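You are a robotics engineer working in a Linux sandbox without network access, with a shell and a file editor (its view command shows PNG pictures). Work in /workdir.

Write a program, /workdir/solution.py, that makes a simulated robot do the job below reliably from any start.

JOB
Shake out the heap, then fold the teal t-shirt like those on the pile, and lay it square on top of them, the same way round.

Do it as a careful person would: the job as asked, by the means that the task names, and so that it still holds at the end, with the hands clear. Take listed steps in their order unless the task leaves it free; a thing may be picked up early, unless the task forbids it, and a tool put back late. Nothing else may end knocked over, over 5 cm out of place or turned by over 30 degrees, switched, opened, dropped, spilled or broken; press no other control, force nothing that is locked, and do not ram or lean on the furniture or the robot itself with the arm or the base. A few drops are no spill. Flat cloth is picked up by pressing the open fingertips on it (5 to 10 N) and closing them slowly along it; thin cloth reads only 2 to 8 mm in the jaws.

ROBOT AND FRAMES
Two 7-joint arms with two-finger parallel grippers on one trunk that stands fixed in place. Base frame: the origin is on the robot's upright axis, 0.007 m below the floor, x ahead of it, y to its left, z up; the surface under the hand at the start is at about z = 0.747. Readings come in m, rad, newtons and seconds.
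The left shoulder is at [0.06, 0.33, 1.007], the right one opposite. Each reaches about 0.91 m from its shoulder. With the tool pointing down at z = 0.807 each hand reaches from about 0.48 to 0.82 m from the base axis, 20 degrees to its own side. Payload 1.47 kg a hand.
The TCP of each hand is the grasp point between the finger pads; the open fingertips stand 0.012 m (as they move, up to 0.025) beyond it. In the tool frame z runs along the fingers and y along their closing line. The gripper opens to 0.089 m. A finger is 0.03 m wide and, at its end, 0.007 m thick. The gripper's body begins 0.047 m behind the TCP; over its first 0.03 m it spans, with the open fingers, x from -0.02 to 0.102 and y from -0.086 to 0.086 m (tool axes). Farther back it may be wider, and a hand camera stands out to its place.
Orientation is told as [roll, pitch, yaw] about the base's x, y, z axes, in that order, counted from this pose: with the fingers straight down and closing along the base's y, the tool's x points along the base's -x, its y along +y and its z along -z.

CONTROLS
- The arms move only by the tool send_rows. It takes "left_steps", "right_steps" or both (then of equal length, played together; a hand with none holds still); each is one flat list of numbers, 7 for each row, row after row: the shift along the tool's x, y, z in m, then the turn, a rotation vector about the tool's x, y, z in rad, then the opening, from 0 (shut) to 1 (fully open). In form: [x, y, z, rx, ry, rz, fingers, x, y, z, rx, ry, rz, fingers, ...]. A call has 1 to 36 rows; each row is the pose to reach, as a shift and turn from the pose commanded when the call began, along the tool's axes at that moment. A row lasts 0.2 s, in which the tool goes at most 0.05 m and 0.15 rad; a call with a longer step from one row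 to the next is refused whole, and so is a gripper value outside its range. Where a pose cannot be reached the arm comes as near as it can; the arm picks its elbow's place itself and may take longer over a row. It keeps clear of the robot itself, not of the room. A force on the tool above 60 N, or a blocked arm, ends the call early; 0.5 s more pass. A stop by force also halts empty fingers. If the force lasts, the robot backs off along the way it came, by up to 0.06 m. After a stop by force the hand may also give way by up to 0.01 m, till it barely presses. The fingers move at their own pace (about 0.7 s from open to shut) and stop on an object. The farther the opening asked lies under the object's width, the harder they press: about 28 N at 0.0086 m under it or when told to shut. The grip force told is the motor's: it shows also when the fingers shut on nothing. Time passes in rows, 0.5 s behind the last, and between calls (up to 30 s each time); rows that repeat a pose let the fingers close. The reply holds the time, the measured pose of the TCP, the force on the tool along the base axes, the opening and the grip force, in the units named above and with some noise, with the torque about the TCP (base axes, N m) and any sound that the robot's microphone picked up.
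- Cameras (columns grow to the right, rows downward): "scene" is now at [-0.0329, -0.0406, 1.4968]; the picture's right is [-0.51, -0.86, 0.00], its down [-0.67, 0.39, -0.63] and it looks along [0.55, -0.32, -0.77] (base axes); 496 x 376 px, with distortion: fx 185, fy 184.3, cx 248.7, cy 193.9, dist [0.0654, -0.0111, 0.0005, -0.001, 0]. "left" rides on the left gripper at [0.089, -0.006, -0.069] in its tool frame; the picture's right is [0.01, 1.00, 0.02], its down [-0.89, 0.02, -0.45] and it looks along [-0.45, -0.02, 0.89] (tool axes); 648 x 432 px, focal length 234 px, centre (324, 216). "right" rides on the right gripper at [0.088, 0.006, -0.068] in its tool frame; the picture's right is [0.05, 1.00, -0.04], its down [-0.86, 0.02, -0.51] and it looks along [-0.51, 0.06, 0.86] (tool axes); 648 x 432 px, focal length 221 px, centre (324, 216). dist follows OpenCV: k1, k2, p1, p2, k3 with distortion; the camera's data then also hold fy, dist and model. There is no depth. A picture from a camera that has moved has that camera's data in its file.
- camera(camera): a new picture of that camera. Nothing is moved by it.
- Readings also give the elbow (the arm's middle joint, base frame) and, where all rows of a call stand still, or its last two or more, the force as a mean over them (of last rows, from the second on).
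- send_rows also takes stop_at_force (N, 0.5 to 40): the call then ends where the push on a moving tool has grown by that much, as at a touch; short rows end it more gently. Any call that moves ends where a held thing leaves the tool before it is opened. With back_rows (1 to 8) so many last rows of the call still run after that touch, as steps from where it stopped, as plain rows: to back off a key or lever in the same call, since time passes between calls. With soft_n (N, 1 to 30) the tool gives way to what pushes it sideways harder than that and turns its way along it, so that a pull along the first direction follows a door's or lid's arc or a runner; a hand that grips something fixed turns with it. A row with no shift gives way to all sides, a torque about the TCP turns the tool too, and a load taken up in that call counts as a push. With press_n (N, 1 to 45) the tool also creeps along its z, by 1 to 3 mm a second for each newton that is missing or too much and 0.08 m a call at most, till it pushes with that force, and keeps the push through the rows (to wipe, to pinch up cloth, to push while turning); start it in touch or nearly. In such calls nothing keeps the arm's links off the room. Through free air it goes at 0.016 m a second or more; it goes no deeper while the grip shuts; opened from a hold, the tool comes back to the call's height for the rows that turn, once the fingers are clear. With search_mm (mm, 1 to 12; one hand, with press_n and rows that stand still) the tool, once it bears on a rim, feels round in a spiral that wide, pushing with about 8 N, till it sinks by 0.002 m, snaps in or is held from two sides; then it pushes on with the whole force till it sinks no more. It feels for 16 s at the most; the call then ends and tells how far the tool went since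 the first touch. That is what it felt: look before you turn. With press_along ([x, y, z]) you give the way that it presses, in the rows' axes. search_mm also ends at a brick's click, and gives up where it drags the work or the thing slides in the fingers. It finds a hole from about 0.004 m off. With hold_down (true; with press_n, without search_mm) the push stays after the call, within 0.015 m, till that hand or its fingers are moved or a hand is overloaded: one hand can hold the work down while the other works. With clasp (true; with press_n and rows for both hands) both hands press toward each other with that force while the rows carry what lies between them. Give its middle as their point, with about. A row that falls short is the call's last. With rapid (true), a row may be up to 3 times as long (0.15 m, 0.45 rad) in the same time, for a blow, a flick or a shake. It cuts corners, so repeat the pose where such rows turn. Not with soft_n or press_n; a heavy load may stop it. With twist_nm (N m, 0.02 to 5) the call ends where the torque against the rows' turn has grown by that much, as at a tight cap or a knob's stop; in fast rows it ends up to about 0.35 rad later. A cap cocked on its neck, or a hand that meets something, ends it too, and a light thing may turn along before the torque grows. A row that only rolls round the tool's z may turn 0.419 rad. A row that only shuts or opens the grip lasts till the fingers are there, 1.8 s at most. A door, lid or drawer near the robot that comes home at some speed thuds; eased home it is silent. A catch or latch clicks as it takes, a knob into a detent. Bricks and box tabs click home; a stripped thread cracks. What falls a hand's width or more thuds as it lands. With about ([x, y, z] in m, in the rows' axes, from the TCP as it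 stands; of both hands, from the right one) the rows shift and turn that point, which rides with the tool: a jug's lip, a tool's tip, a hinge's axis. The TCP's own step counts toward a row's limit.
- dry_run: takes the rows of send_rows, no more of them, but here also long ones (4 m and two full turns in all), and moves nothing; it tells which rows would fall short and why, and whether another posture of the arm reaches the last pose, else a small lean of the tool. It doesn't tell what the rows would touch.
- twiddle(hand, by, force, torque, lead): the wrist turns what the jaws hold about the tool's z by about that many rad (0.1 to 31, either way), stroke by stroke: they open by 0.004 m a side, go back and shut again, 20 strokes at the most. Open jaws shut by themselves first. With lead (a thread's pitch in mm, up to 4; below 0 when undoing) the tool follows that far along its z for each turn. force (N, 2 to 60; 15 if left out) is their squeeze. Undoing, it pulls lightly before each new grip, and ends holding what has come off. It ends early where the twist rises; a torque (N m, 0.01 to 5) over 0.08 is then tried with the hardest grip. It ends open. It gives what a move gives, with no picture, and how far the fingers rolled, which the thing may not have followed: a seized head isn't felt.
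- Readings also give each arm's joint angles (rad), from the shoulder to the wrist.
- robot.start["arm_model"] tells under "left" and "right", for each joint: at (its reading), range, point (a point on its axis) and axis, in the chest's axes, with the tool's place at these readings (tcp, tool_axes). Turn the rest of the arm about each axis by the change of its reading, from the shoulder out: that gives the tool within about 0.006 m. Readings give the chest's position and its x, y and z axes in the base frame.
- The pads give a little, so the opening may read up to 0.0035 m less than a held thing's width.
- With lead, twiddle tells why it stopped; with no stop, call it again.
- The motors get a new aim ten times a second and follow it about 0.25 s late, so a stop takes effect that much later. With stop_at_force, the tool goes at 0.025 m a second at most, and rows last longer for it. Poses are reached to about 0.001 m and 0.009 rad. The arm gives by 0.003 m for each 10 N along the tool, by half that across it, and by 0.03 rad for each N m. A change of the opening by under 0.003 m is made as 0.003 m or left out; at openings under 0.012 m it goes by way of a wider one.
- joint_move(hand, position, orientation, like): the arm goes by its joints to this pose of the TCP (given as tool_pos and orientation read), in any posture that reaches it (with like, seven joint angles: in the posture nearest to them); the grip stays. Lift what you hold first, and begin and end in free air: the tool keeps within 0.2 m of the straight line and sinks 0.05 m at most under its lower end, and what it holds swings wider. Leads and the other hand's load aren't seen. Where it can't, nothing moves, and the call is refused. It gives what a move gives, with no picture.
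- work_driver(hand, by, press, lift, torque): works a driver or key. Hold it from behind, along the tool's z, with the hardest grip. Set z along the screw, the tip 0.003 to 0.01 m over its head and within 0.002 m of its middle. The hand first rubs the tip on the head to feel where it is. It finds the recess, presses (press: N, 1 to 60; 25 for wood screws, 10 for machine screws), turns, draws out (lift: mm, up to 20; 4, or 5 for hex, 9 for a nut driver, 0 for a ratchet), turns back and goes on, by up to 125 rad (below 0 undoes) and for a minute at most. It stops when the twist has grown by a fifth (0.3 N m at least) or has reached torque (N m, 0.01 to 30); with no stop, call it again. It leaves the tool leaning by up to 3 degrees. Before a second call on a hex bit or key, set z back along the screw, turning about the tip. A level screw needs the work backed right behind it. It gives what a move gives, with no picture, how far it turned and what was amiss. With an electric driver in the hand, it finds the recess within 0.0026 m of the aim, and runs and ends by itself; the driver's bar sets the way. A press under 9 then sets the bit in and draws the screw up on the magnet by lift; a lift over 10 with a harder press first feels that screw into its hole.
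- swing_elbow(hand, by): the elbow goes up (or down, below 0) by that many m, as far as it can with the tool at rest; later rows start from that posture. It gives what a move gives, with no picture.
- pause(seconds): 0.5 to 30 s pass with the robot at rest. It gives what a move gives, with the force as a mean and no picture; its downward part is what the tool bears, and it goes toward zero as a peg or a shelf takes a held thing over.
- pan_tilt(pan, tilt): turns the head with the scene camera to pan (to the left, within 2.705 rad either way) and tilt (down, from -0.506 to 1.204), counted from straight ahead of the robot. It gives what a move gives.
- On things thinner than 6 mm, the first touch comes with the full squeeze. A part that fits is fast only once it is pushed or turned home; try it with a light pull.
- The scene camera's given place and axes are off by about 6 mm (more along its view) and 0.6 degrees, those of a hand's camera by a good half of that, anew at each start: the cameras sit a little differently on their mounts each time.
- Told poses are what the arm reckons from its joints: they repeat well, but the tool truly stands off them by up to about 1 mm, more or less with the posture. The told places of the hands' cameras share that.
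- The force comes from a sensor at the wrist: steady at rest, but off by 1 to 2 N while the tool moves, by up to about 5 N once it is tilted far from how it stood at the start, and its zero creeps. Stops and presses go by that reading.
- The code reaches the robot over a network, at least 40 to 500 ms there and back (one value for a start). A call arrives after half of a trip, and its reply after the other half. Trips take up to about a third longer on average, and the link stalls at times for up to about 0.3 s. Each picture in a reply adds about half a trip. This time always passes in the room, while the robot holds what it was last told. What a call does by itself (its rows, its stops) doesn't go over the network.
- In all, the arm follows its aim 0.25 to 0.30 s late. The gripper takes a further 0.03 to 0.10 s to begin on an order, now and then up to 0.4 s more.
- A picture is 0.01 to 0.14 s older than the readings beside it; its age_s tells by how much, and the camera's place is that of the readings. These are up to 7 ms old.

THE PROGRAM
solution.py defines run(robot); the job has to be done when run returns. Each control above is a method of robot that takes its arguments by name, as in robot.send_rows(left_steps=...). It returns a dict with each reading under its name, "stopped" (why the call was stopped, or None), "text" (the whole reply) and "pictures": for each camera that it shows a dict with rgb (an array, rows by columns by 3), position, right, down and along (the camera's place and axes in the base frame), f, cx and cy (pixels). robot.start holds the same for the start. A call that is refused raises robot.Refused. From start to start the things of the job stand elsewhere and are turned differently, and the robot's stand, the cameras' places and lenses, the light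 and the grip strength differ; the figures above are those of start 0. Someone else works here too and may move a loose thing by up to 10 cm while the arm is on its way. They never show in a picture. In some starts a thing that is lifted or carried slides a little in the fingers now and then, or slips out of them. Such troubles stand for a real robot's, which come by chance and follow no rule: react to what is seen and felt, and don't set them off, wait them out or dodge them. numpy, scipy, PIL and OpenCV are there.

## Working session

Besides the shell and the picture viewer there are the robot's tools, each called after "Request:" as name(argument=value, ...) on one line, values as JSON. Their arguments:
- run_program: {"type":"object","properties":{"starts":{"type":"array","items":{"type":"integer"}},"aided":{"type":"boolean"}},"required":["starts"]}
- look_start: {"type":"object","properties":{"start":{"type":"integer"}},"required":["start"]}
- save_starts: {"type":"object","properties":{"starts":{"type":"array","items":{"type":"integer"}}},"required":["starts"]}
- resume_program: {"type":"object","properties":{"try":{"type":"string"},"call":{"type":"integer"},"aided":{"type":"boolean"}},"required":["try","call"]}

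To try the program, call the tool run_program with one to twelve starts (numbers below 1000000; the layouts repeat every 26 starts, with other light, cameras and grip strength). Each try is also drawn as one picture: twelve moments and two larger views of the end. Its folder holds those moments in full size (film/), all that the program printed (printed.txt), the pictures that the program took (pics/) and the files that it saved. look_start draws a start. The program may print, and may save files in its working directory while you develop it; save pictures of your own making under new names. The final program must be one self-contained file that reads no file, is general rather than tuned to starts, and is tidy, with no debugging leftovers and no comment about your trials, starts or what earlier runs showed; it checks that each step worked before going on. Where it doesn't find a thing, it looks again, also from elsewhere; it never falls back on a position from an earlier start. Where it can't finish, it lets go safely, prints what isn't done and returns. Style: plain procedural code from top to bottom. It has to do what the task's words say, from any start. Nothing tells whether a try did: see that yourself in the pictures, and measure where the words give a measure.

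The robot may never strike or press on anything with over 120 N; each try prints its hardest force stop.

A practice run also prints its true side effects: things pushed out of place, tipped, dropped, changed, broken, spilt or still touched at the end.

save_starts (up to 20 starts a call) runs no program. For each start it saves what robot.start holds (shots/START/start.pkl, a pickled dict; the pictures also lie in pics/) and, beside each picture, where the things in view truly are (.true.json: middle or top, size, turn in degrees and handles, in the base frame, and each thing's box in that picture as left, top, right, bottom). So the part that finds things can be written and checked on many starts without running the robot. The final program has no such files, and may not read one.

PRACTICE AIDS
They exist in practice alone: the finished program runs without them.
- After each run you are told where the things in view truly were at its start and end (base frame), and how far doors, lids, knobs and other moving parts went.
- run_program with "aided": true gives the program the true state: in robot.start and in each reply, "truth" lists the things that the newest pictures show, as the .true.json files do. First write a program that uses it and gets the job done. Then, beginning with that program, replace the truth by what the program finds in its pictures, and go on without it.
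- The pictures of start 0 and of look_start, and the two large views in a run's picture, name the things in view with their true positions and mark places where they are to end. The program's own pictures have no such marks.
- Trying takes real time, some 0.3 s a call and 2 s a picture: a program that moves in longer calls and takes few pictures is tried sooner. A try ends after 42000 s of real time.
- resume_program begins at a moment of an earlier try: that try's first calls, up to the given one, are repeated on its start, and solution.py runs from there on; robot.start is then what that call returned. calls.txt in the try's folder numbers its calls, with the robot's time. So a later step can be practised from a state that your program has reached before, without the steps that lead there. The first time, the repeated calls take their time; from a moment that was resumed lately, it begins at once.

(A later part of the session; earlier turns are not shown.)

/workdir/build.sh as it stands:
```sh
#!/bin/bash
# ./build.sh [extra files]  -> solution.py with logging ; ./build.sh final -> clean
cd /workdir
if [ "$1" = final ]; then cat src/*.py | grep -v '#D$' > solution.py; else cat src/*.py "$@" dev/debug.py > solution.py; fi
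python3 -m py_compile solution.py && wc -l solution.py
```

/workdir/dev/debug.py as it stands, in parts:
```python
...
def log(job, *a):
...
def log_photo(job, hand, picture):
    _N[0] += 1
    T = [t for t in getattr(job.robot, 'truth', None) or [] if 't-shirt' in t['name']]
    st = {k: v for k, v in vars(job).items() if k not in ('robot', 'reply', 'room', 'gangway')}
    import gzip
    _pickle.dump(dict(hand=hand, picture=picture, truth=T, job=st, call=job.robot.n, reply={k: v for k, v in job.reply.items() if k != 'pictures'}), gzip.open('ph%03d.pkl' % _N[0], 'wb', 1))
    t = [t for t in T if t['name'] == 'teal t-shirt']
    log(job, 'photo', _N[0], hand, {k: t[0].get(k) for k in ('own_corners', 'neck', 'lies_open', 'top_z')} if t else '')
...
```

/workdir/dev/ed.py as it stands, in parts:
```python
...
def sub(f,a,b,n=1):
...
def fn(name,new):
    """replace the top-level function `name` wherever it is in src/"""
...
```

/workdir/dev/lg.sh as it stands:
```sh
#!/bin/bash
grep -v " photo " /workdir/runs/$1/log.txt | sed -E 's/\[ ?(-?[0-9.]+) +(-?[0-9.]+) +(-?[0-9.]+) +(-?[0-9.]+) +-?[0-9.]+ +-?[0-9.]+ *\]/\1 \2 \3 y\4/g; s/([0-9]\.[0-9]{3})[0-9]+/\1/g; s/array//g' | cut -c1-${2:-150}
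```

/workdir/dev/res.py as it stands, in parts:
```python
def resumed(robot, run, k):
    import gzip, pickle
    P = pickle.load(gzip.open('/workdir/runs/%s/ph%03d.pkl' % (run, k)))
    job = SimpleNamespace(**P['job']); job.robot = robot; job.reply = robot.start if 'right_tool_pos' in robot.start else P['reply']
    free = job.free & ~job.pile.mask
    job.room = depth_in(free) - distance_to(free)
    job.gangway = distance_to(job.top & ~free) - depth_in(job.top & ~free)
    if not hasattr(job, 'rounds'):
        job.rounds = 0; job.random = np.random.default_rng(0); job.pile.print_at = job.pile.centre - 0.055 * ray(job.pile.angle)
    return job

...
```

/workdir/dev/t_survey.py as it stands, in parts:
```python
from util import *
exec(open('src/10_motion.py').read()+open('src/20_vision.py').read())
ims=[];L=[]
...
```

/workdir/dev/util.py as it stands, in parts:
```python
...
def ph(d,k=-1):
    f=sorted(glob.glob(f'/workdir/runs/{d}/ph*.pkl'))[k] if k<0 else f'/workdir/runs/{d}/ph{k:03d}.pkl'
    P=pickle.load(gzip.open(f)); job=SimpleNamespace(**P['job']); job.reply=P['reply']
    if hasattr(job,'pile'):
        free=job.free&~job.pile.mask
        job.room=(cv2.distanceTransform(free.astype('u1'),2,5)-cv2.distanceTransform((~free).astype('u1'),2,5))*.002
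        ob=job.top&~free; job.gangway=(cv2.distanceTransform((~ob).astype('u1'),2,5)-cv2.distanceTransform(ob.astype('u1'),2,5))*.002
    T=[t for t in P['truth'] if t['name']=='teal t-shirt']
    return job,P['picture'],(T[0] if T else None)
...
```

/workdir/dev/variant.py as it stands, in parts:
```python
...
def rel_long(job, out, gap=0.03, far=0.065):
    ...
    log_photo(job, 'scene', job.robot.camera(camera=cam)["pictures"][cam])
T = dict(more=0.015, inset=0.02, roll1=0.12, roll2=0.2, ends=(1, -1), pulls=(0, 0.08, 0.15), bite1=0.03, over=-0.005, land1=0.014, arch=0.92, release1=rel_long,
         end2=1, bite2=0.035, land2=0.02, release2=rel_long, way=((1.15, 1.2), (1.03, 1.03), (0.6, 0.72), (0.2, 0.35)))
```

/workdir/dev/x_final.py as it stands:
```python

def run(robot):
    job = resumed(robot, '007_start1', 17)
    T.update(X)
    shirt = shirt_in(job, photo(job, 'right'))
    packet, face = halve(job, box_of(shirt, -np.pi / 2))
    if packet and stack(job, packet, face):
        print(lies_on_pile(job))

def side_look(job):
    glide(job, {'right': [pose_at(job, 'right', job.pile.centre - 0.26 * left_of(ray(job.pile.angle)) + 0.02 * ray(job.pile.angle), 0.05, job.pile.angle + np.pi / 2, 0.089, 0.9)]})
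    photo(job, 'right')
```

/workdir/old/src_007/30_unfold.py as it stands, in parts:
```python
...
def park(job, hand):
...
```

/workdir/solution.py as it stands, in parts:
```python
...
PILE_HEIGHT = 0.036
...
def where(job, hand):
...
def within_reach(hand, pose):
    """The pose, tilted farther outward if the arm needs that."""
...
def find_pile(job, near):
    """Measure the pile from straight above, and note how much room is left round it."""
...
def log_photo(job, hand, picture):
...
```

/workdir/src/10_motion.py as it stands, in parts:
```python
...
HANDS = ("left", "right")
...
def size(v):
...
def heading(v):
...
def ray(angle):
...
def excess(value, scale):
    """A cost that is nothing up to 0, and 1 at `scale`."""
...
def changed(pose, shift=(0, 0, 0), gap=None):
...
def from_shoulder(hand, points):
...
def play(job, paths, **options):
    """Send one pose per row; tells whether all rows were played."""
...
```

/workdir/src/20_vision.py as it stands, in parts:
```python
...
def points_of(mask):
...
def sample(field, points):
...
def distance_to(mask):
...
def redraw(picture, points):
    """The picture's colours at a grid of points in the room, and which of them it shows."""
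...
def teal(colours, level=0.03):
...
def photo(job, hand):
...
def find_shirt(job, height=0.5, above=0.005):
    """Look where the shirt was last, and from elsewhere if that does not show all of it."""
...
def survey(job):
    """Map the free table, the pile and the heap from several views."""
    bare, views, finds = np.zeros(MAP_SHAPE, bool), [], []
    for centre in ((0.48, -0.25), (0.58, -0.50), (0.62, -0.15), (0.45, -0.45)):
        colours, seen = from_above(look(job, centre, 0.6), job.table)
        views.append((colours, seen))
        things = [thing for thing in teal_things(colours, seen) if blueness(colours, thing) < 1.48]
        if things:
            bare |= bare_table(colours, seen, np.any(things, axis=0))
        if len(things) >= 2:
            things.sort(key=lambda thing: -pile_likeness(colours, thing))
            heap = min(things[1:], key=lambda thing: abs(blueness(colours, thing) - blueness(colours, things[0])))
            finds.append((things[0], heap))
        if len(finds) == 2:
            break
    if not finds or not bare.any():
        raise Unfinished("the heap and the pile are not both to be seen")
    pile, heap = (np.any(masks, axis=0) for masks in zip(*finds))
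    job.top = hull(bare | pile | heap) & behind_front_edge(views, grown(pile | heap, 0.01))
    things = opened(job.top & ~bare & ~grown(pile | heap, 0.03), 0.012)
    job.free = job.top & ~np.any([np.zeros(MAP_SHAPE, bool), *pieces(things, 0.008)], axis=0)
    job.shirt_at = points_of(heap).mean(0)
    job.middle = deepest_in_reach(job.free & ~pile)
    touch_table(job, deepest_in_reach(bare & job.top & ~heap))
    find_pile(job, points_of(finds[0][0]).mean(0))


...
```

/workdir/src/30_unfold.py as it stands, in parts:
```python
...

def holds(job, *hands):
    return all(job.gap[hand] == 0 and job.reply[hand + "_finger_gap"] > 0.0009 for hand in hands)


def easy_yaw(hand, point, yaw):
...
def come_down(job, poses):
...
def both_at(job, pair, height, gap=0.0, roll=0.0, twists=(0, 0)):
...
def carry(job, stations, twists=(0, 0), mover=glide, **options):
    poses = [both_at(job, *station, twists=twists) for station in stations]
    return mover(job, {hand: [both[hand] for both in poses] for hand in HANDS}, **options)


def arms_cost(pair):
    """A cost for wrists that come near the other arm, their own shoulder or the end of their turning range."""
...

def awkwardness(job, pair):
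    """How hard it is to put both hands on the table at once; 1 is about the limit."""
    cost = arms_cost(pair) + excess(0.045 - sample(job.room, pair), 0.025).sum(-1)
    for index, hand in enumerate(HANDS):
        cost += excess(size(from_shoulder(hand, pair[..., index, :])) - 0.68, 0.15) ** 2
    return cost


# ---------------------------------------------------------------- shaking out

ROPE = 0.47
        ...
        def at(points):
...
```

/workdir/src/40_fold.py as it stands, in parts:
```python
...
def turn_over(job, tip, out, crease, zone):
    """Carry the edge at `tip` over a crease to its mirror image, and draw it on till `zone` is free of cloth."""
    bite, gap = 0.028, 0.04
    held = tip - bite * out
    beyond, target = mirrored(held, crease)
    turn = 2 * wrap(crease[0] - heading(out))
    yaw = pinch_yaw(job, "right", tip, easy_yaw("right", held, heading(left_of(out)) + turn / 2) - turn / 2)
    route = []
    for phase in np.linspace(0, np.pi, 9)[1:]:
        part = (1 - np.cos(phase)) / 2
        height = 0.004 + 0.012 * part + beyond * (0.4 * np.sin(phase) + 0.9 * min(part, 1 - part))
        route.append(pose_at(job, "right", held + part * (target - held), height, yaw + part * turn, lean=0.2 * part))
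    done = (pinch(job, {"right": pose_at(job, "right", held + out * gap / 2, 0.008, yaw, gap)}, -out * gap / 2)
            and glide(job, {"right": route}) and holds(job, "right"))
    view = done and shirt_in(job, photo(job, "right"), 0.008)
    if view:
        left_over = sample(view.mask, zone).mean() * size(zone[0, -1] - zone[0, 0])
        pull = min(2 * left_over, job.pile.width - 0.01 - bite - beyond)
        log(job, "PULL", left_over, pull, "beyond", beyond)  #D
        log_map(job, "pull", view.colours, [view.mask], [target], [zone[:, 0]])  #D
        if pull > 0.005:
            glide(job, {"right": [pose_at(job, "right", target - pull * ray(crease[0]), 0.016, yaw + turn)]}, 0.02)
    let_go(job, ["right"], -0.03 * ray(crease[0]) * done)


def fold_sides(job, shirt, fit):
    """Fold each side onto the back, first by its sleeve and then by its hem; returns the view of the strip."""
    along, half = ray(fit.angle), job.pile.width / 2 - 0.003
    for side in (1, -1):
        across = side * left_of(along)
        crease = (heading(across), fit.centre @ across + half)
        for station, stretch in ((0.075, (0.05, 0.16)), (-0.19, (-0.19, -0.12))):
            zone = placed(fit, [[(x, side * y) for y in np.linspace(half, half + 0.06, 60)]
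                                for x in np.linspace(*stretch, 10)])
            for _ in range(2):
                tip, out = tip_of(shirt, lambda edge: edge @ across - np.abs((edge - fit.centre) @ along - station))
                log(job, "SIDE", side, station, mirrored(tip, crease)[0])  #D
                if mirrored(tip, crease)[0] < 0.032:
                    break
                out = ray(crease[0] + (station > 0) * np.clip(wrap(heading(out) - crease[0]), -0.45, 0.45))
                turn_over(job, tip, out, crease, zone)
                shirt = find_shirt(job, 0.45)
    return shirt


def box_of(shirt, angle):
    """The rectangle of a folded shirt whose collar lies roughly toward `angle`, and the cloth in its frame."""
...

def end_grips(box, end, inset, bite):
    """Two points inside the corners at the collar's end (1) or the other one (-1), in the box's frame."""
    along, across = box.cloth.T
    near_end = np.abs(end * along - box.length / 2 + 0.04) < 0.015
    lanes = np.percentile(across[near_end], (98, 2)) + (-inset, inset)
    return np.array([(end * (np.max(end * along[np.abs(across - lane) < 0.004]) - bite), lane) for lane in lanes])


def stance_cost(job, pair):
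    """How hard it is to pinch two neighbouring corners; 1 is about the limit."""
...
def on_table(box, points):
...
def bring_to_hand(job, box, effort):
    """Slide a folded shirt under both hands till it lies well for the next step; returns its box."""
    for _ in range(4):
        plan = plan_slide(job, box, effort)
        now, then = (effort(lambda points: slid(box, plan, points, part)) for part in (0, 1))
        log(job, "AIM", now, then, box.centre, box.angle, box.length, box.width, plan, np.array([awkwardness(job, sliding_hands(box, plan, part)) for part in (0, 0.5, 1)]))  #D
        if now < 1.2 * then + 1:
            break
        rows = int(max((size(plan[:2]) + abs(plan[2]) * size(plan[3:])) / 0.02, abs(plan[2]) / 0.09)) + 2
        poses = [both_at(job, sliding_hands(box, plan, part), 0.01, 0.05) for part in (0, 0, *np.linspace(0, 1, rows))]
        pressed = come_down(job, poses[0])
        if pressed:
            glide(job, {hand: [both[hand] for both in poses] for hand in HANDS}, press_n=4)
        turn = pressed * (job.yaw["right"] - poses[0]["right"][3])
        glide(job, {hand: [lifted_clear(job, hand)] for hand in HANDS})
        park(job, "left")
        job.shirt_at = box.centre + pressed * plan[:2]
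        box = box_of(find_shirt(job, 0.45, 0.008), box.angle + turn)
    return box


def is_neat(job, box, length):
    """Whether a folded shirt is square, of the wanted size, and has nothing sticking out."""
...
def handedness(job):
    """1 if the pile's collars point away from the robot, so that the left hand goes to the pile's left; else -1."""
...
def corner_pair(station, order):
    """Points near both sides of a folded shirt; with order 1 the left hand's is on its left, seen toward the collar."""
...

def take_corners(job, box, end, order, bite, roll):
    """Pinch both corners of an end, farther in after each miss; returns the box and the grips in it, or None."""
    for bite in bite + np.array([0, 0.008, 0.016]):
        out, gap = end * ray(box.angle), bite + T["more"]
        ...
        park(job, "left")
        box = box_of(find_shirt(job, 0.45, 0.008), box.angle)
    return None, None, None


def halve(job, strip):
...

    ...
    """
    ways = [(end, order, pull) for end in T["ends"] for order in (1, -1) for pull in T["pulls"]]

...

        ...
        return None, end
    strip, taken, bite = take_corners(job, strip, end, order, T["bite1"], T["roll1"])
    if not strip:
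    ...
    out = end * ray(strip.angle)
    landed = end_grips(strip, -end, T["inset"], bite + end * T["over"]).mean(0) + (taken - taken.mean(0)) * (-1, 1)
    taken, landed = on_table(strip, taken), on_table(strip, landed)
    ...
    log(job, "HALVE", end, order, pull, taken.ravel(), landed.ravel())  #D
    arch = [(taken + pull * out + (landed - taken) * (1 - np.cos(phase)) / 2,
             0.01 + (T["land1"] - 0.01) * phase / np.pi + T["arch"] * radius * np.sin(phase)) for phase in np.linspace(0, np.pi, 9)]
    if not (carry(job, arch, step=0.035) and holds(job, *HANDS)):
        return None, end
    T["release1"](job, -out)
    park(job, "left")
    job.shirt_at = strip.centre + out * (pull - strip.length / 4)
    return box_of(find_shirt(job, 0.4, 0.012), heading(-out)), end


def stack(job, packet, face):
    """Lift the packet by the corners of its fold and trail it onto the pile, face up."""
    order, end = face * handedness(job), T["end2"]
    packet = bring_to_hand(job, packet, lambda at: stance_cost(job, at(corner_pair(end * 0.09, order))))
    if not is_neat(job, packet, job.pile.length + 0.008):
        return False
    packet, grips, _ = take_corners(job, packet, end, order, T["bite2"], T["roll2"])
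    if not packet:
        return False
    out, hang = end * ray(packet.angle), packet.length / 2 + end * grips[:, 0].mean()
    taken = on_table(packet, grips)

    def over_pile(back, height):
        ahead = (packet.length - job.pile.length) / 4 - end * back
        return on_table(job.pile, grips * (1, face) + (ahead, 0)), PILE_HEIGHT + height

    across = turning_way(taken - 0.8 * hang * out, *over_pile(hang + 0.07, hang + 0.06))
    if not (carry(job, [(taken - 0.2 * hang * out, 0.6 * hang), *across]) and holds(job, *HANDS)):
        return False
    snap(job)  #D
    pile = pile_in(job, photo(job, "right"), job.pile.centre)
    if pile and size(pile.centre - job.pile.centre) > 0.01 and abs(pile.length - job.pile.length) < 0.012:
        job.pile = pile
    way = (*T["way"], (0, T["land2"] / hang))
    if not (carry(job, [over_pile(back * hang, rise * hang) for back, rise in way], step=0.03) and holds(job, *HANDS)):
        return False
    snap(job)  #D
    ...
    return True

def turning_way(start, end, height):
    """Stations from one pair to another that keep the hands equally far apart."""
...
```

View /workdir/view/a.png

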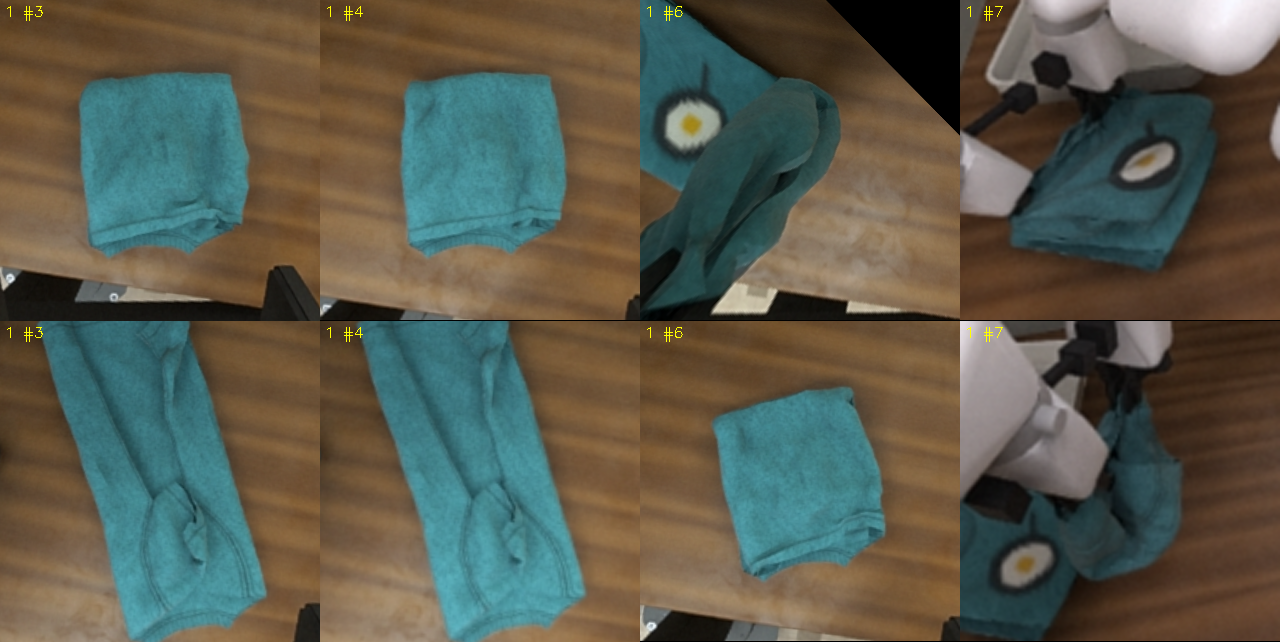

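```bash
cd /workdir; python3 dev/fin.py 021_start1; bash dev/lg.sh 021_start1 170 | sed -n 5,40p
```

```text
021_start1 2 thick 0.037 neck [-0.42  -0.019] 
021_start1 4 thick 0.042 neck [-0.428 -0.037] 
021_start1 8 thick 0.081 neck [0.079 0.017] [-0.077  0.073 -0.093 -0.109  0.102 -0.098  0.106  0.078]
[5 314/91]  mv l 0.402 0.252 1.119 y-0.236 F[-0.3, 0.1, 0.1] g87.8:0  
[6 319/95]  mv r 0.438 -0.239 1.104 y-0. F[0.0, 0.7, 0.0] g87.5:0  
[7 319/95] AIM 0.077 0.067 [ 0.504 -0.238] -2.849 0.428 0.182 [-0.007 -0.006 -0.027  0.17   0.056] [0.052 0.06  0.074]
[7 319/95] NEAT? [0.082 0.144 0.537 0.284] 0.428 0.182
[8 325/104]  mv l 0.693 -0.112 0.79 y-1.38 F[-1.5, -0.6, 7.0] g44.6:0 r 0.717 -0.242 0.781 y-1.372 F[-0.5, 0.3, 0.6] g45.4:0  
[9 328/135]  mv l 0.67 -0.113 0.782 y-1.375 F[0.3, 0.3, 4.7] g2.5:15 r 0.698 -0.248 0.778 y-1.371 F[0.9, 1.1, 7.2] g3.2:22 {'press_n': 7} 
[9 328/135] HALVE -1 -1 0 [ 0.668 -0.119  0.694 -0.252] [ 0.313 -0.222  0.364 -0.348]
[10 333/188]  mv l 0.313 -0.224 0.787 y-1.177 F[-0.8, 0.3, 1.6] g2.5:14 r 0.362 -0.346 0.784 y-1.186 F[0.3, -0.5, 6.0] g2.9:22  
[11 335/219]  mv l 0.245 -0.245 0.857 y-1.177 F[-0.4, 0.8, 0.1] g29.5:0 r 0.294 -0.365 0.853 y-1.186 F[0.0, 0.4, -0.2] g29.5:0  
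[12 339/224]  mv l 0.401 0.25 1.12 y-0.236 F[0.1, 0.2, -0.3] g87.1:0  
[13 343/227]  mv r 0.342 -0.265 1.054 y-0.002 F[-0.1, 0.5, -0.3] g86.8:0  
[14 343/228] AIM 1.143 0.0 [ 0.38  -0.292] -3.062 0.222 0.202 [ 0.038 -0.022  0.001  0.037  0.066] [0.024 0.    0.   ]
[15 349/240]  mv l 0.413 -0.227 0.786 y-1.992 F[-0.2, 0.3, 0.9] g50.4:0 r 0.351 -0.359 0.785 y-1.994 F[-0.2, 0.2, 1.7] g50.4:1  
[16 351/269]  mv l 0.448 -0.247 0.782 y-1.999 F[-1.2, 0.8, 3.1] g50.4:0 r 0.387 -0.382 0.782 y-1.992 F[-1.3, 1.4, 3.8] g50.8:1 {'press_n': 4} 
[17 353/284]  mv l 0.448 -0.247 0.885 y-1.999 F[-0.1, 0.2, -0.4] g50.4:0 r 0.387 -0.382 0.887 y-1.994 F[-0.2, 0.5, -0.2] g50.4:0  
[18 357/287]  mv l 0.399 0.249 1.122 y-0.231 F[0.4, 0.1, -0.1] g88.9:0  
[19 362/290]  mv r 0.357 -0.31 1.104 y-0.003 F[-0.4, 0.5, 0.0] g88.6:0  
[20 362/291] AIM 0.064 2.820e-08 [ 0.414 -0.31 ] -3.102 0.226 0.203 [ 0.01  -0.001  0.002  0.073  0.067] [0.077 0.029 0.005]
[20 362/291] NEAT? [0.293 1.207 0.149 0.678] 0.226 0.203
[21 367/300]  mv l 0.304 -0.242 0.785 y-1.388 F[-0.1, 0.8, 0.8] g50.0:0 r 0.329 -0.382 0.784 y-1.391 F[-0.2, 0.3, 0.1] g49.7:0  
[22 370/338]  mv l 0.329 -0.245 0.782 y-1.393 F[-2.2, 0.2, 7.4] g4.3:22 r 0.356 -0.379 0.781 y-1.394 F[-2.2, 1.1, 7.5] g7.9:20 {'press_n': 7} 
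[23 374/418]  mv l 0.359 -0.017 1.049 y-0.736 F[-0.1, -0.2, 0.4] g3.2:22 r 0.462 -0.111 1.049 y-0.73 F[-0.7, 0.8, -0.5] g6.8:18  
[26 379/528]  mv l 0.498 0.192 0.832 y-0.731 F[-0.3, -0.4, 0.7] g3.2:22 r 0.602 0.095 0.829 y-0.734 F[-0.9, 0.4, 0.3] g6.8:18  
[28 382/564]  mv l 0.537 0.25 0.901 y-0.731 F[-0.1, 0.7, 0.8] g29.5:0 r 0.642 0.153 0.898 y-0.734 F[-0.4, 0.3, -1.0] g29.9:0  
[29 384/565]  mv l 0.401 0.249 1.121 y-0.231 F[0.3, 0.5, -0.1] g88.6:0  
[30 387/568]  mv r 0.452 0.086 1.054 y-0.002 F[-0.3, 0.5, -0.1] g88.9:0  
[31 387/568] PILE [0.528 0.078] 0.965 0.222 0.211 print [0.48  0.031]
```

View /workdir/view/a.png

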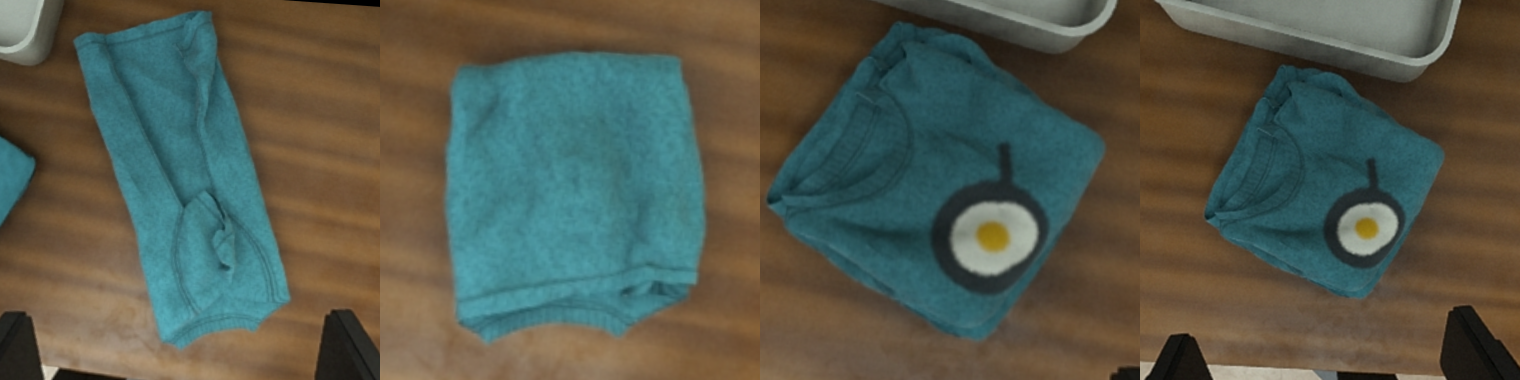

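```bash
cd /workdir; cat > /tmp/e.py <<'EOF'
import sys; sys.path.insert(0,'dev')
from ed import *
fn('holds','''
def holds(job, *hands):
    return all(job.gap[hand] < 0.02 and job.reply[hand + "_finger_gap"] > 0.0009 for hand in hands)
''')
fn('pinch','''
def pinch(job, poses, shift=(0, 0, 0), gap=0.0):
    """Press the open fingertips on the cloth and close them along it; tells whether all hands hold it."""
    parts = (0, 0, 0, *np.linspace(0, 1, 7), 1)
    if come_down(job, poses):
        play(job, {hand: [pose + part * (changed(pose, shift, gap) - pose) for part in parts]
                   for hand, pose in poses.items()}, press_n=7)
    return holds(job, *poses)
''')
sub('40_fold.py','yaw, gap)}, -out * gap / 2)','yaw, gap)}, (*(-out * gap / 2), 0))')
sub('30_unfold.py','''    poses = [both_at(job, *station, twists=twists) for station in stations]''','''    poses = [both_at(job, *station, job.gap["right"], twists=twists) for station in stations]''')
fn('take_corners','''
def corners_are_up(job, box, end, grips):
    """Whether each hand's camera sees bare table where its corner lay."""
    for hand, (station, lane) in zip(HANDS, grips):
        patch = np.dstack(np.meshgrid(station + end * np.linspace(0, 0.025, 12), lane * np.linspace(0.6, 1.2, 12)))
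        colours, seen = redraw(photo(job, hand), np.insert(on_table(box, patch), 2, job.table + 0.004, axis=-1))
        log(job, "UP?", hand, (teal(colours) & seen).mean(), seen.mean())  #D
        if (teal(colours) & seen).mean() > 0.25:
            return False
    return True


def take_corners(job, box, end, order, bite, roll, grip):
    """Pinch and raise both corners of an end, farther in after each miss; returns the box and the grips in it."""
    for bite in bite + np.array([0, 0.008, 0.016]):
        out, gap = end * ray(box.angle), bite + T["more"]
        grips = end_grips(box, end, T["inset"], bite)[::order]
        taken = on_table(box, grips)
        poses = both_at(job, taken + out * gap / 2, 0.005, gap, -roll * order * end)
        if pinch(job, poses, -np.append(out, roll) * (gap - grip) / 2, grip):
            if carry(job, [(taken - 0.04 * out, 0.06)]) and corners_are_up(job, box, end, grips):
                return box, grips, bite
            carry(job, [(taken, 0.012)])
        rel_long(job, out)
        park(job, "left")
        box = box_of(find_shirt(job, 0.45, 0.008), box.angle)
    return None, None, None
''')
fn('end_grips','''
def end_grips(box, end, inset, bite):
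    """Two points inside the corners at the collar's end (1) or the other one (-1), in the box's frame."""
    along, across = box.cloth.T
    near_end = np.abs(end * along - box.length / 2 + 0.04) < 0.015
    lanes = np.percentile(across[near_end], (98, 2)) + (-inset, inset)
    edges = np.array([np.max(end * along[np.abs(across - lane) < 0.004]) for lane in lanes])
    return np.column_stack([end * (np.minimum(edges, edges.min() + 0.006) - bite), lanes])
''')
sub('40_fold.py','T["bite1"], T["roll1"])','T["bite1"], T["roll1"], T["grip1"])')
sub('40_fold.py','T["bite2"], T["roll2"])','T["bite2"], T["roll2"], T["grip2"])')
sub('40_fold.py','''    arch = [(taken + pull * out + (landed - taken) * (1 - np.cos(phase)) / 2,
             0.01 + (T["land1"] - 0.01) * phase / np.pi + T["arch"] * radius * np.sin(phase)) for phase in np.linspace(0, np.pi, 9)]''',
'''    arch = [(taken + pull * out + (landed - taken) * (1 - np.cos(phase)) / 2,
             T["land1"] + T["arch"] * radius * np.sin(phase)) for phase in np.linspace(0.4 if pull else 0.7, np.pi, 8)]''')
sub('40_fold.py','ahead = (packet.length - job.pile.length) / 4 - end * back','ahead = T["ahead"] - end * back')
sub('40_fold.py','box_of(find_shirt(job, 0.4, 0.012), heading(-out)), end','box_of(find_shirt(job, 0.45, 0.016), heading(-out)), end')
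sub('40_fold.py','box_of(find_shirt(job, 0.45, 0.008), box.angle + turn)','find_box(job, box.angle + turn)')
sub('40_fold.py','box_of(find_shirt(job, 0.45, 0.008), box.angle)','find_box(job, box.angle)')
sub('40_fold.py','box_of(find_shirt(job, 0.45, 0.016), heading(-out))','find_box(job, heading(-out))')
sub('40_fold.py','''def end_grips(''','''def find_box(job, angle):
    return box_of(find_shirt(job, 0.45, 0.014), angle)


def end_grips(''')
sub('40_fold.py','job.pile.width / 2 - 0.003','job.pile.width / 2 - 0.005')
# clearance from other things
sub('20_vision.py','''    job.shirt_at = points_of(heap).mean(0)''','''    job.elbowroom = distance_to(job.top & ~job.free)
    job.shirt_at = points_of(heap).mean(0)''')
fn('awkwardness','''
def awkwardness(job, pair):
    """How hard it is to put both hands on the table at once; 1 is about the limit."""
    cost = arms_cost(pair) + excess(0.045 - sample(job.room, pair), 0.025).sum(-1)
    for index, hand in enumerate(HANDS):
        arm = from_shoulder(hand, pair[..., index, :])
        wrist = pair[..., index, :] - arm * np.clip(size(arm)[..., None] - 0.65, 0, 0.1)
        cost += excess(size(arm) - 0.68, 0.15) ** 2 + excess(0.1 - sample(job.elbowroom, wrist), 0.045)
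    return cost
''')
sub('/workdir/dev/res.py',"    if not hasattr(job, 'rounds'):","    job.elbowroom = distance_to(job.top & ~job.free)\n    if not hasattr(job, 'rounds'):")
sub('/workdir/dev/util.py',"        ob=job.top&~free;","        job.elbowroom=cv2.distanceTransform((~(job.top&~job.free)).astype('u1'),2,5)*.002\n        ob=job.top&~free;")
sub('/workdir/dev/debug.py',"'room', 'gangway')","'room', 'gangway', 'elbowroom')")
EOF
python3 /tmp/e.py
python3 - <<'EOF'
s=open('/workdir/dev/variant.py').read()
s=s[:s.index('T = dict')]+'''T = dict(more=0.015, inset=0.018, roll1=0.07, roll2=0.15, ends=(1, -1), pulls=(0, 0.08, 0.15), bite1=0.03, over=-0.012, land1=0.013, arch=0.92, release1=rel_long,
         grip1=0, grip2=0, ahead=-0.008, end2=1, bite2=0.035, land2=0.017, release2=rel_long, way=((1.15, 1.2), (1.03, 1.03), (0.6, 0.72), (0.2, 0.35)))
'''
open('/workdir/dev/variant.py','w').write(s)
EOF
cat > dev/xx.py <<'EOF'
import os
X = [dict(ends=(-1,), grip1=0.006, grip2=0.011),
     dict(ends=(-1,), land2=0.014),
     ][int(os.path.basename(os.getcwd())[:3]) - 23]
EOF
cat > dev/key.sh <<'EOF'
#!/bin/bash
# key.sh run... : decisions and jaw readings
for r in "$@"; do echo "== $r"; grep -v " photo " /workdir/runs/$r/log.txt | grep -E -v " mv .*[0-9] +$| mv .*(joint|rapid|press_n': [45]|stop_at_force)" | sed -E "/press_n': 7/{s/ [lr] \[[^]]*\] F\[[^]]*\]//g; s/\{.*\}//}; s/([0-9]\.[0-9]{3})[0-9]+/\1/g; s/array//g; s/ +/ /g; s/\/[0-9]+\]/]/" | cut -c1-${W:-140}; done
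EOF
./build.sh dev/variant.py dev/res.py dev/x_final.py dev/xx.py
```

```text
1376 solution.py
```

Request:
resume_program(try="007_start1", call=92, aided=true)

```text
start 1: the program ran to its end; ended at 374 s after 33 calls; force stops 0; side effects: none; picture: runs/023_start1/film.png
truly, at the start (base frame, m): teal t-shirt middle [0.458, -0.329, 0.783], its own corners (two of the hem, then the upper outer ends) [[0.451, -0.254, 0.749], [0.445, -0.296, 0.749], [0.455, -0.374, 0.749], [0.514, -0.23, 0.749]], the middle of its top edge [0.512, -0.347, 0.749], 20% lying open; folded teal t-shirt middle [0.511, 0.082, 0.778]; folded teal t-shirt middle [0.509, 0.09, 0.758]
truly, at the end (base frame, m): teal t-shirt middle [0.484, 0.07, 0.805], its own corners (two of the hem, then the upper outer ends) [[0.524, 0.173, 0.804], [0.532, -0.001, 0.789], [0.491, 0.122, 0.814], [0.504, 0.059, 0.792]], the middle of its top edge [0.536, 0.174, 0.799], 25% lying open; folded teal t-shirt middle [0.511, 0.083, 0.777]; folded teal t-shirt middle [0.509, 0.09, 0.757]; white basket middle [0.793, 0.06, 0.778], turned -106.0 degrees
True
```

Request:
resume_program(try="007_start1", call=92, aided=true)

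```text
start 1: the program ran to its end; ended at 372 s after 31 calls; force stops 0; side effects: none; picture: runs/024_start1/film.png
truly, at the start (base frame, m): teal t-shirt middle [0.458, -0.329, 0.783], its own corners (two of the hem, then the upper outer ends) [[0.451, -0.254, 0.749], [0.445, -0.296, 0.749], [0.455, -0.374, 0.749], [0.514, -0.23, 0.749]], the middle of its top edge [0.512, -0.347, 0.749], 20% lying open; folded teal t-shirt middle [0.511, 0.082, 0.778]; folded teal t-shirt middle [0.509, 0.09, 0.758]
truly, at the end (base frame, m): teal t-shirt middle [0.502, 0.076, 0.799], its own corners (two of the hem, then the upper outer ends) [[0.518, 0.185, 0.804], [0.582, 0.091, 0.792], [0.492, 0.127, 0.806], [0.513, 0.075, 0.794]], the middle of its top edge [0.537, 0.176, 0.802], 25% lying open; folded teal t-shirt middle [0.512, 0.084, 0.775]; folded teal t-shirt middle [0.509, 0.091, 0.757]; white basket middle [0.793, 0.06, 0.778], turned -106.0 degrees
True
```

```bash
cd /workdir; bash dev/key.sh 023_start1 024_start1; python3 dev/fin.py 023_start1 024_start1
```

```text
== 023_start1
[1 296] AIM 116.033 0.207 [ 0.512 -0.297] -1.607 0.419 0.183 [-0.033 0.023 -1.196 0.165 0.057] [0. 0. 0.058]
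[9 320] AIM 0.290 0.209 [ 0.484 -0.266] -2.772 0.422 0.179 [-0.005 -0.008 -0.03 0.163 0.054] [0.024 0.032 0.051]
[9 320] NEAT? [0.074 0.025 0.548 0.29 ] 0.422 0.179
[11 329] mv g5.0:3 g4.7:3 
[13 330] UP? left 0.0 1.0
[14 330] UP? right 0.0 1.0
[14 330] HALVE -1 -1 0.08 [ 0.629 -0.138 0.673 -0.268] [ 0.307 -0.257 0.362 -0.384]
[19 345] AIM 1.925e-30 1.925e-30 [ 0.463 -0.28 ] -2.848 0.240 0.199 [ 0. 0.001 -0.006 0.08 0.065] [0. 0. 0.]
[19 345] NEAT? [0.999 1.015 0.443 0.928] 0.240 0.199
[21 353] mv g10.8:6 g8.6:3 
[23 355] UP? left 0.0 1.0
[24 355] UP? right 0.0 1.0
[33 374] PILE [0.501 0.075] 0.937 0.242 0.188 print [0.458 0.054]
== 024_start1
[1 296] AIM 116.033 0.207 [ 0.512 -0.297] -1.607 0.419 0.183 [-0.033 0.023 -1.196 0.165 0.057] [0. 0. 0.058]
[7 318] AIM 0.300 0.194 [ 0.484 -0.266] -2.775 0.423 0.179 [-0.011 -0.004 -0.031 0.155 0.055] [0.019 0.02 0.03 ]
[7 318] NEAT? [0.064 0.006 0.613 0.331] 0.423 0.179
[9 326] mv g3.6:22 g2.9:21 
[11 328] UP? left 0.0 1.0
[12 328] UP? right 0.0 1.0
[12 328] HALVE -1 -1 0.08 [ 0.628 -0.139 0.671 -0.269] [ 0.306 -0.258 0.361 -0.383]
[17 343] AIM 0.995 0.0 [ 0.443 -0.281] -2.705 0.232 0.195 [ 0.002 0.001 -0.139 0.076 0.063] [0. 0. 0.]
[17 343] NEAT? [0.57 0.805 0.223 0.614] 0.232 0.195
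[19 352] mv g7.6:21 g7.6:12 
[21 353] UP? left 0.0 1.0
[22 353] UP? right 0.0 1.0
[31 372] PILE [0.514 0.081] 0.956 0.224 0.194 print [0.466 0.054]
023_start1 3 thick 0.036 neck [-0.464 -0.03 ] 
023_start1 6 thick 0.053 neck [-0.403 -0.068] 
023_start1 12 thick 0.088 neck [0.088 0.032] [-0.107  0.091 -0.124 -0.024  0.085 -0.076  0.085  0.096]
024_start1 2 thick 0.036 neck [-0.464 -0.03 ] 
024_start1 5 thick 0.044 neck [-0.423 -0.063] 
024_start1 11 thick 0.079 neck [0.09  0.032] [-0.092  0.089 -0.102 -0.08   0.083 -0.081  0.098  0.092]
```

View /workdir/view/a.png

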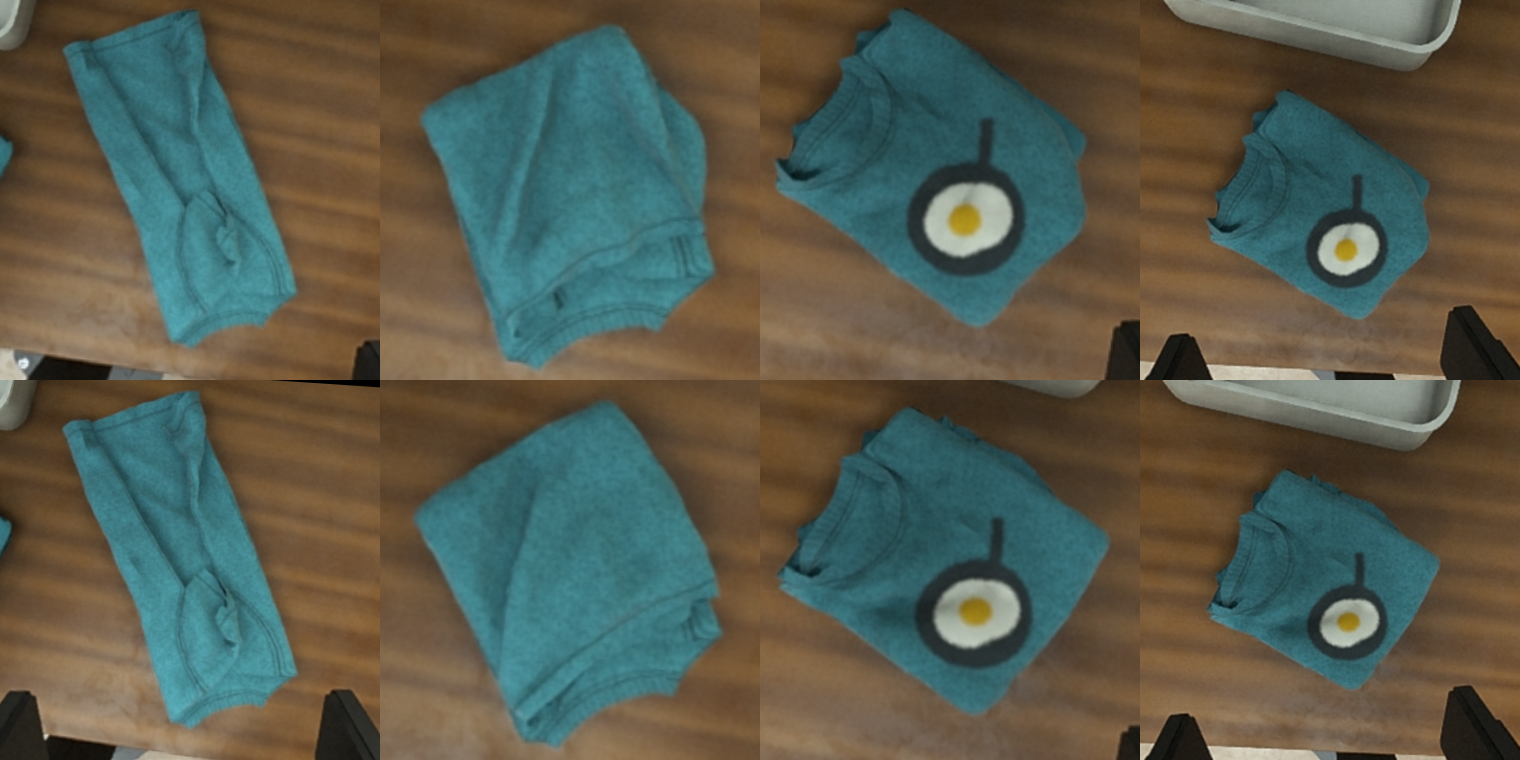

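```bash
cd /workdir; cat > /tmp/e.py <<'EOF'
import sys; sys.path.insert(0,'dev')
from ed import *
fn('holds','''
def holds(job, *hands):
    return all(job.gap[hand] == 0 and job.reply[hand + "_finger_gap"] > 0.0009 for hand in hands)
''')
fn('pinch','''
def pinch(job, poses, shift=(0, 0, 0)):
    """Press the open fingertips on the cloth and close them along it; tells whether all hands hold it."""
    parts = (0, 0, 0, *np.linspace(0, 1, 7), 1)
    if come_down(job, poses):
        play(job, {hand: [changed(pose, part * np.array(shift), (1 - part) * pose[6]) for part in parts]
                   for hand, pose in poses.items()}, press_n=7)
    return holds(job, *poses)
''')
sub('30_unfold.py','*station, job.gap["right"], twists','*station, twists')
fn('take_corners','''
def brush_off(job, out):
    """Let go with both hands, and stroke the pinched edge flat toward `out`."""
    stroke = ((0.008, 0, 0.016), (0.015, 0, 0.03), *((way, 0, 0.03) for way in np.linspace(0.015, 0.065, 5)),
              *((0.07, rise, 0.03) for rise in (0.01, 0.035, 0.07)))
    play(job, {hand: [within_reach(hand, changed(where(job, hand), (*(way * out), rise), gap))
                      for way, rise, gap in stroke] for hand in HANDS})
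    park(job, "left")


def take_corners(job, box, end, order, bite, roll):
    """Pinch and raise both corners of an end, farther in after each miss; returns the box, grips and bite."""
    for bite in bite + np.array([0, 0.008, 0.016]):
        out, gap = end * ray(box.angle), bite + 0.015
        grips = end_grips(box, end, bite)[::order]
        taken = on_table(box, grips)
        poses = both_at(job, taken + out * gap / 2, 0.005, gap, -roll * order * end)
        if pinch(job, poses, -np.append(out, roll) * gap / 2):
            if carry(job, [(taken - 0.04 * out, 0.06)]) and corners_are_up(job, box, end, grips):
                return box, grips, bite
            carry(job, [(taken, 0.012)])
        brush_off(job, out)
        box = find_box(job, box.angle)
    return None, None, None
''')
sub('40_fold.py','def end_grips(box, end, inset, bite)','def end_grips(box, end, bite)')
sub('40_fold.py','(-inset, inset)','(-0.018, 0.018)')
sub('40_fold.py','for end in T["ends"] for order in (1, -1) for pull in T["pulls"]','for end in (1, -1) for order in (1, -1) for pull in (0, 0.08, 0.15)')
sub('40_fold.py','T["bite1"], T["roll1"], T["grip1"])','0.03, 0.07)')
sub('40_fold.py','T["inset"], bite + end * T["over"])','bite + 0.009)')
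sub('40_fold.py','''    arch = [(taken + pull * out + (landed - taken) * (1 - np.cos(phase)) / 2,
             T["land1"] + T["arch"] * radius * np.sin(phase)) for phase in np.linspace(0.4 if pull else 0.7, np.pi, 8)]''',
'''    arch = [(taken + pull * out + (landed - taken) * (1 - np.cos(phase)) / 2, 0.013 + 0.92 * radius * np.sin(phase))
            for phase in np.linspace(0.4 if pull else 0.7, np.pi, 8)]''')
sub('40_fold.py','''    T["release1"](job, -out)
    park(job, "left")
''','''    brush_off(job, -out)
    find_pile(job, job.pile.centre)
''')
fn('stack','''
def stack(job, packet, face):
    """Lift the packet by the corners beside its collar and trail it onto the pile, face up."""
    order = face * handedness(job)
    packet = bring_to_hand(job, packet, lambda at: stance_cost(job, at(corner_pair(0.09, order))))
    if not is_neat(job, packet, job.pile.length + 0.015):
        return False
    packet, grips, _ = take_corners(job, packet, 1, order, 0.035, 0.15)
    if not packet:
        return False
    out, hang = ray(packet.angle), packet.length / 2 + grips[:, 0].mean()
    taken = on_table(packet, grips)

    def over_pile(back, height):
        return on_table(job.pile, grips * (1, face) - (back + 0.003, 0)), PILE_HEIGHT + height

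    across = turning_way(taken - 0.8 * hang * out, *over_pile(hang + 0.04, hang + 0.06))
    if not (carry(job, [(taken - 0.3 * hang * out, 0.7 * hang), *across]) and holds(job, *HANDS)):
        return False
    snap(job)  #D
    down = [over_pile(back * hang, rise * hang) for back, rise in ((1.03, 1.03), (0.6, 0.72), (0.2, 0.35))]
    if not (carry(job, [*down, over_pile(0, 0.014)], step=0.03) and holds(job, *HANDS)):
        return False
    brush_off(job, ray(job.pile.angle))
    return True
''')
EOF
python3 /tmp/e.py
cat > dev/variant.py <<'EOF'

def snap(job, cam='scene'):
    log_photo(job, 'scene', job.robot.camera(camera=cam)["pictures"][cam])
ROUNDS = 14
EOF
grep -n 'T\["' src/*.py; ./build.sh dev/variant.py; python3 -m pyflakes solution.py 2>/dev/null | head
```

```text
1333 solution.py
```

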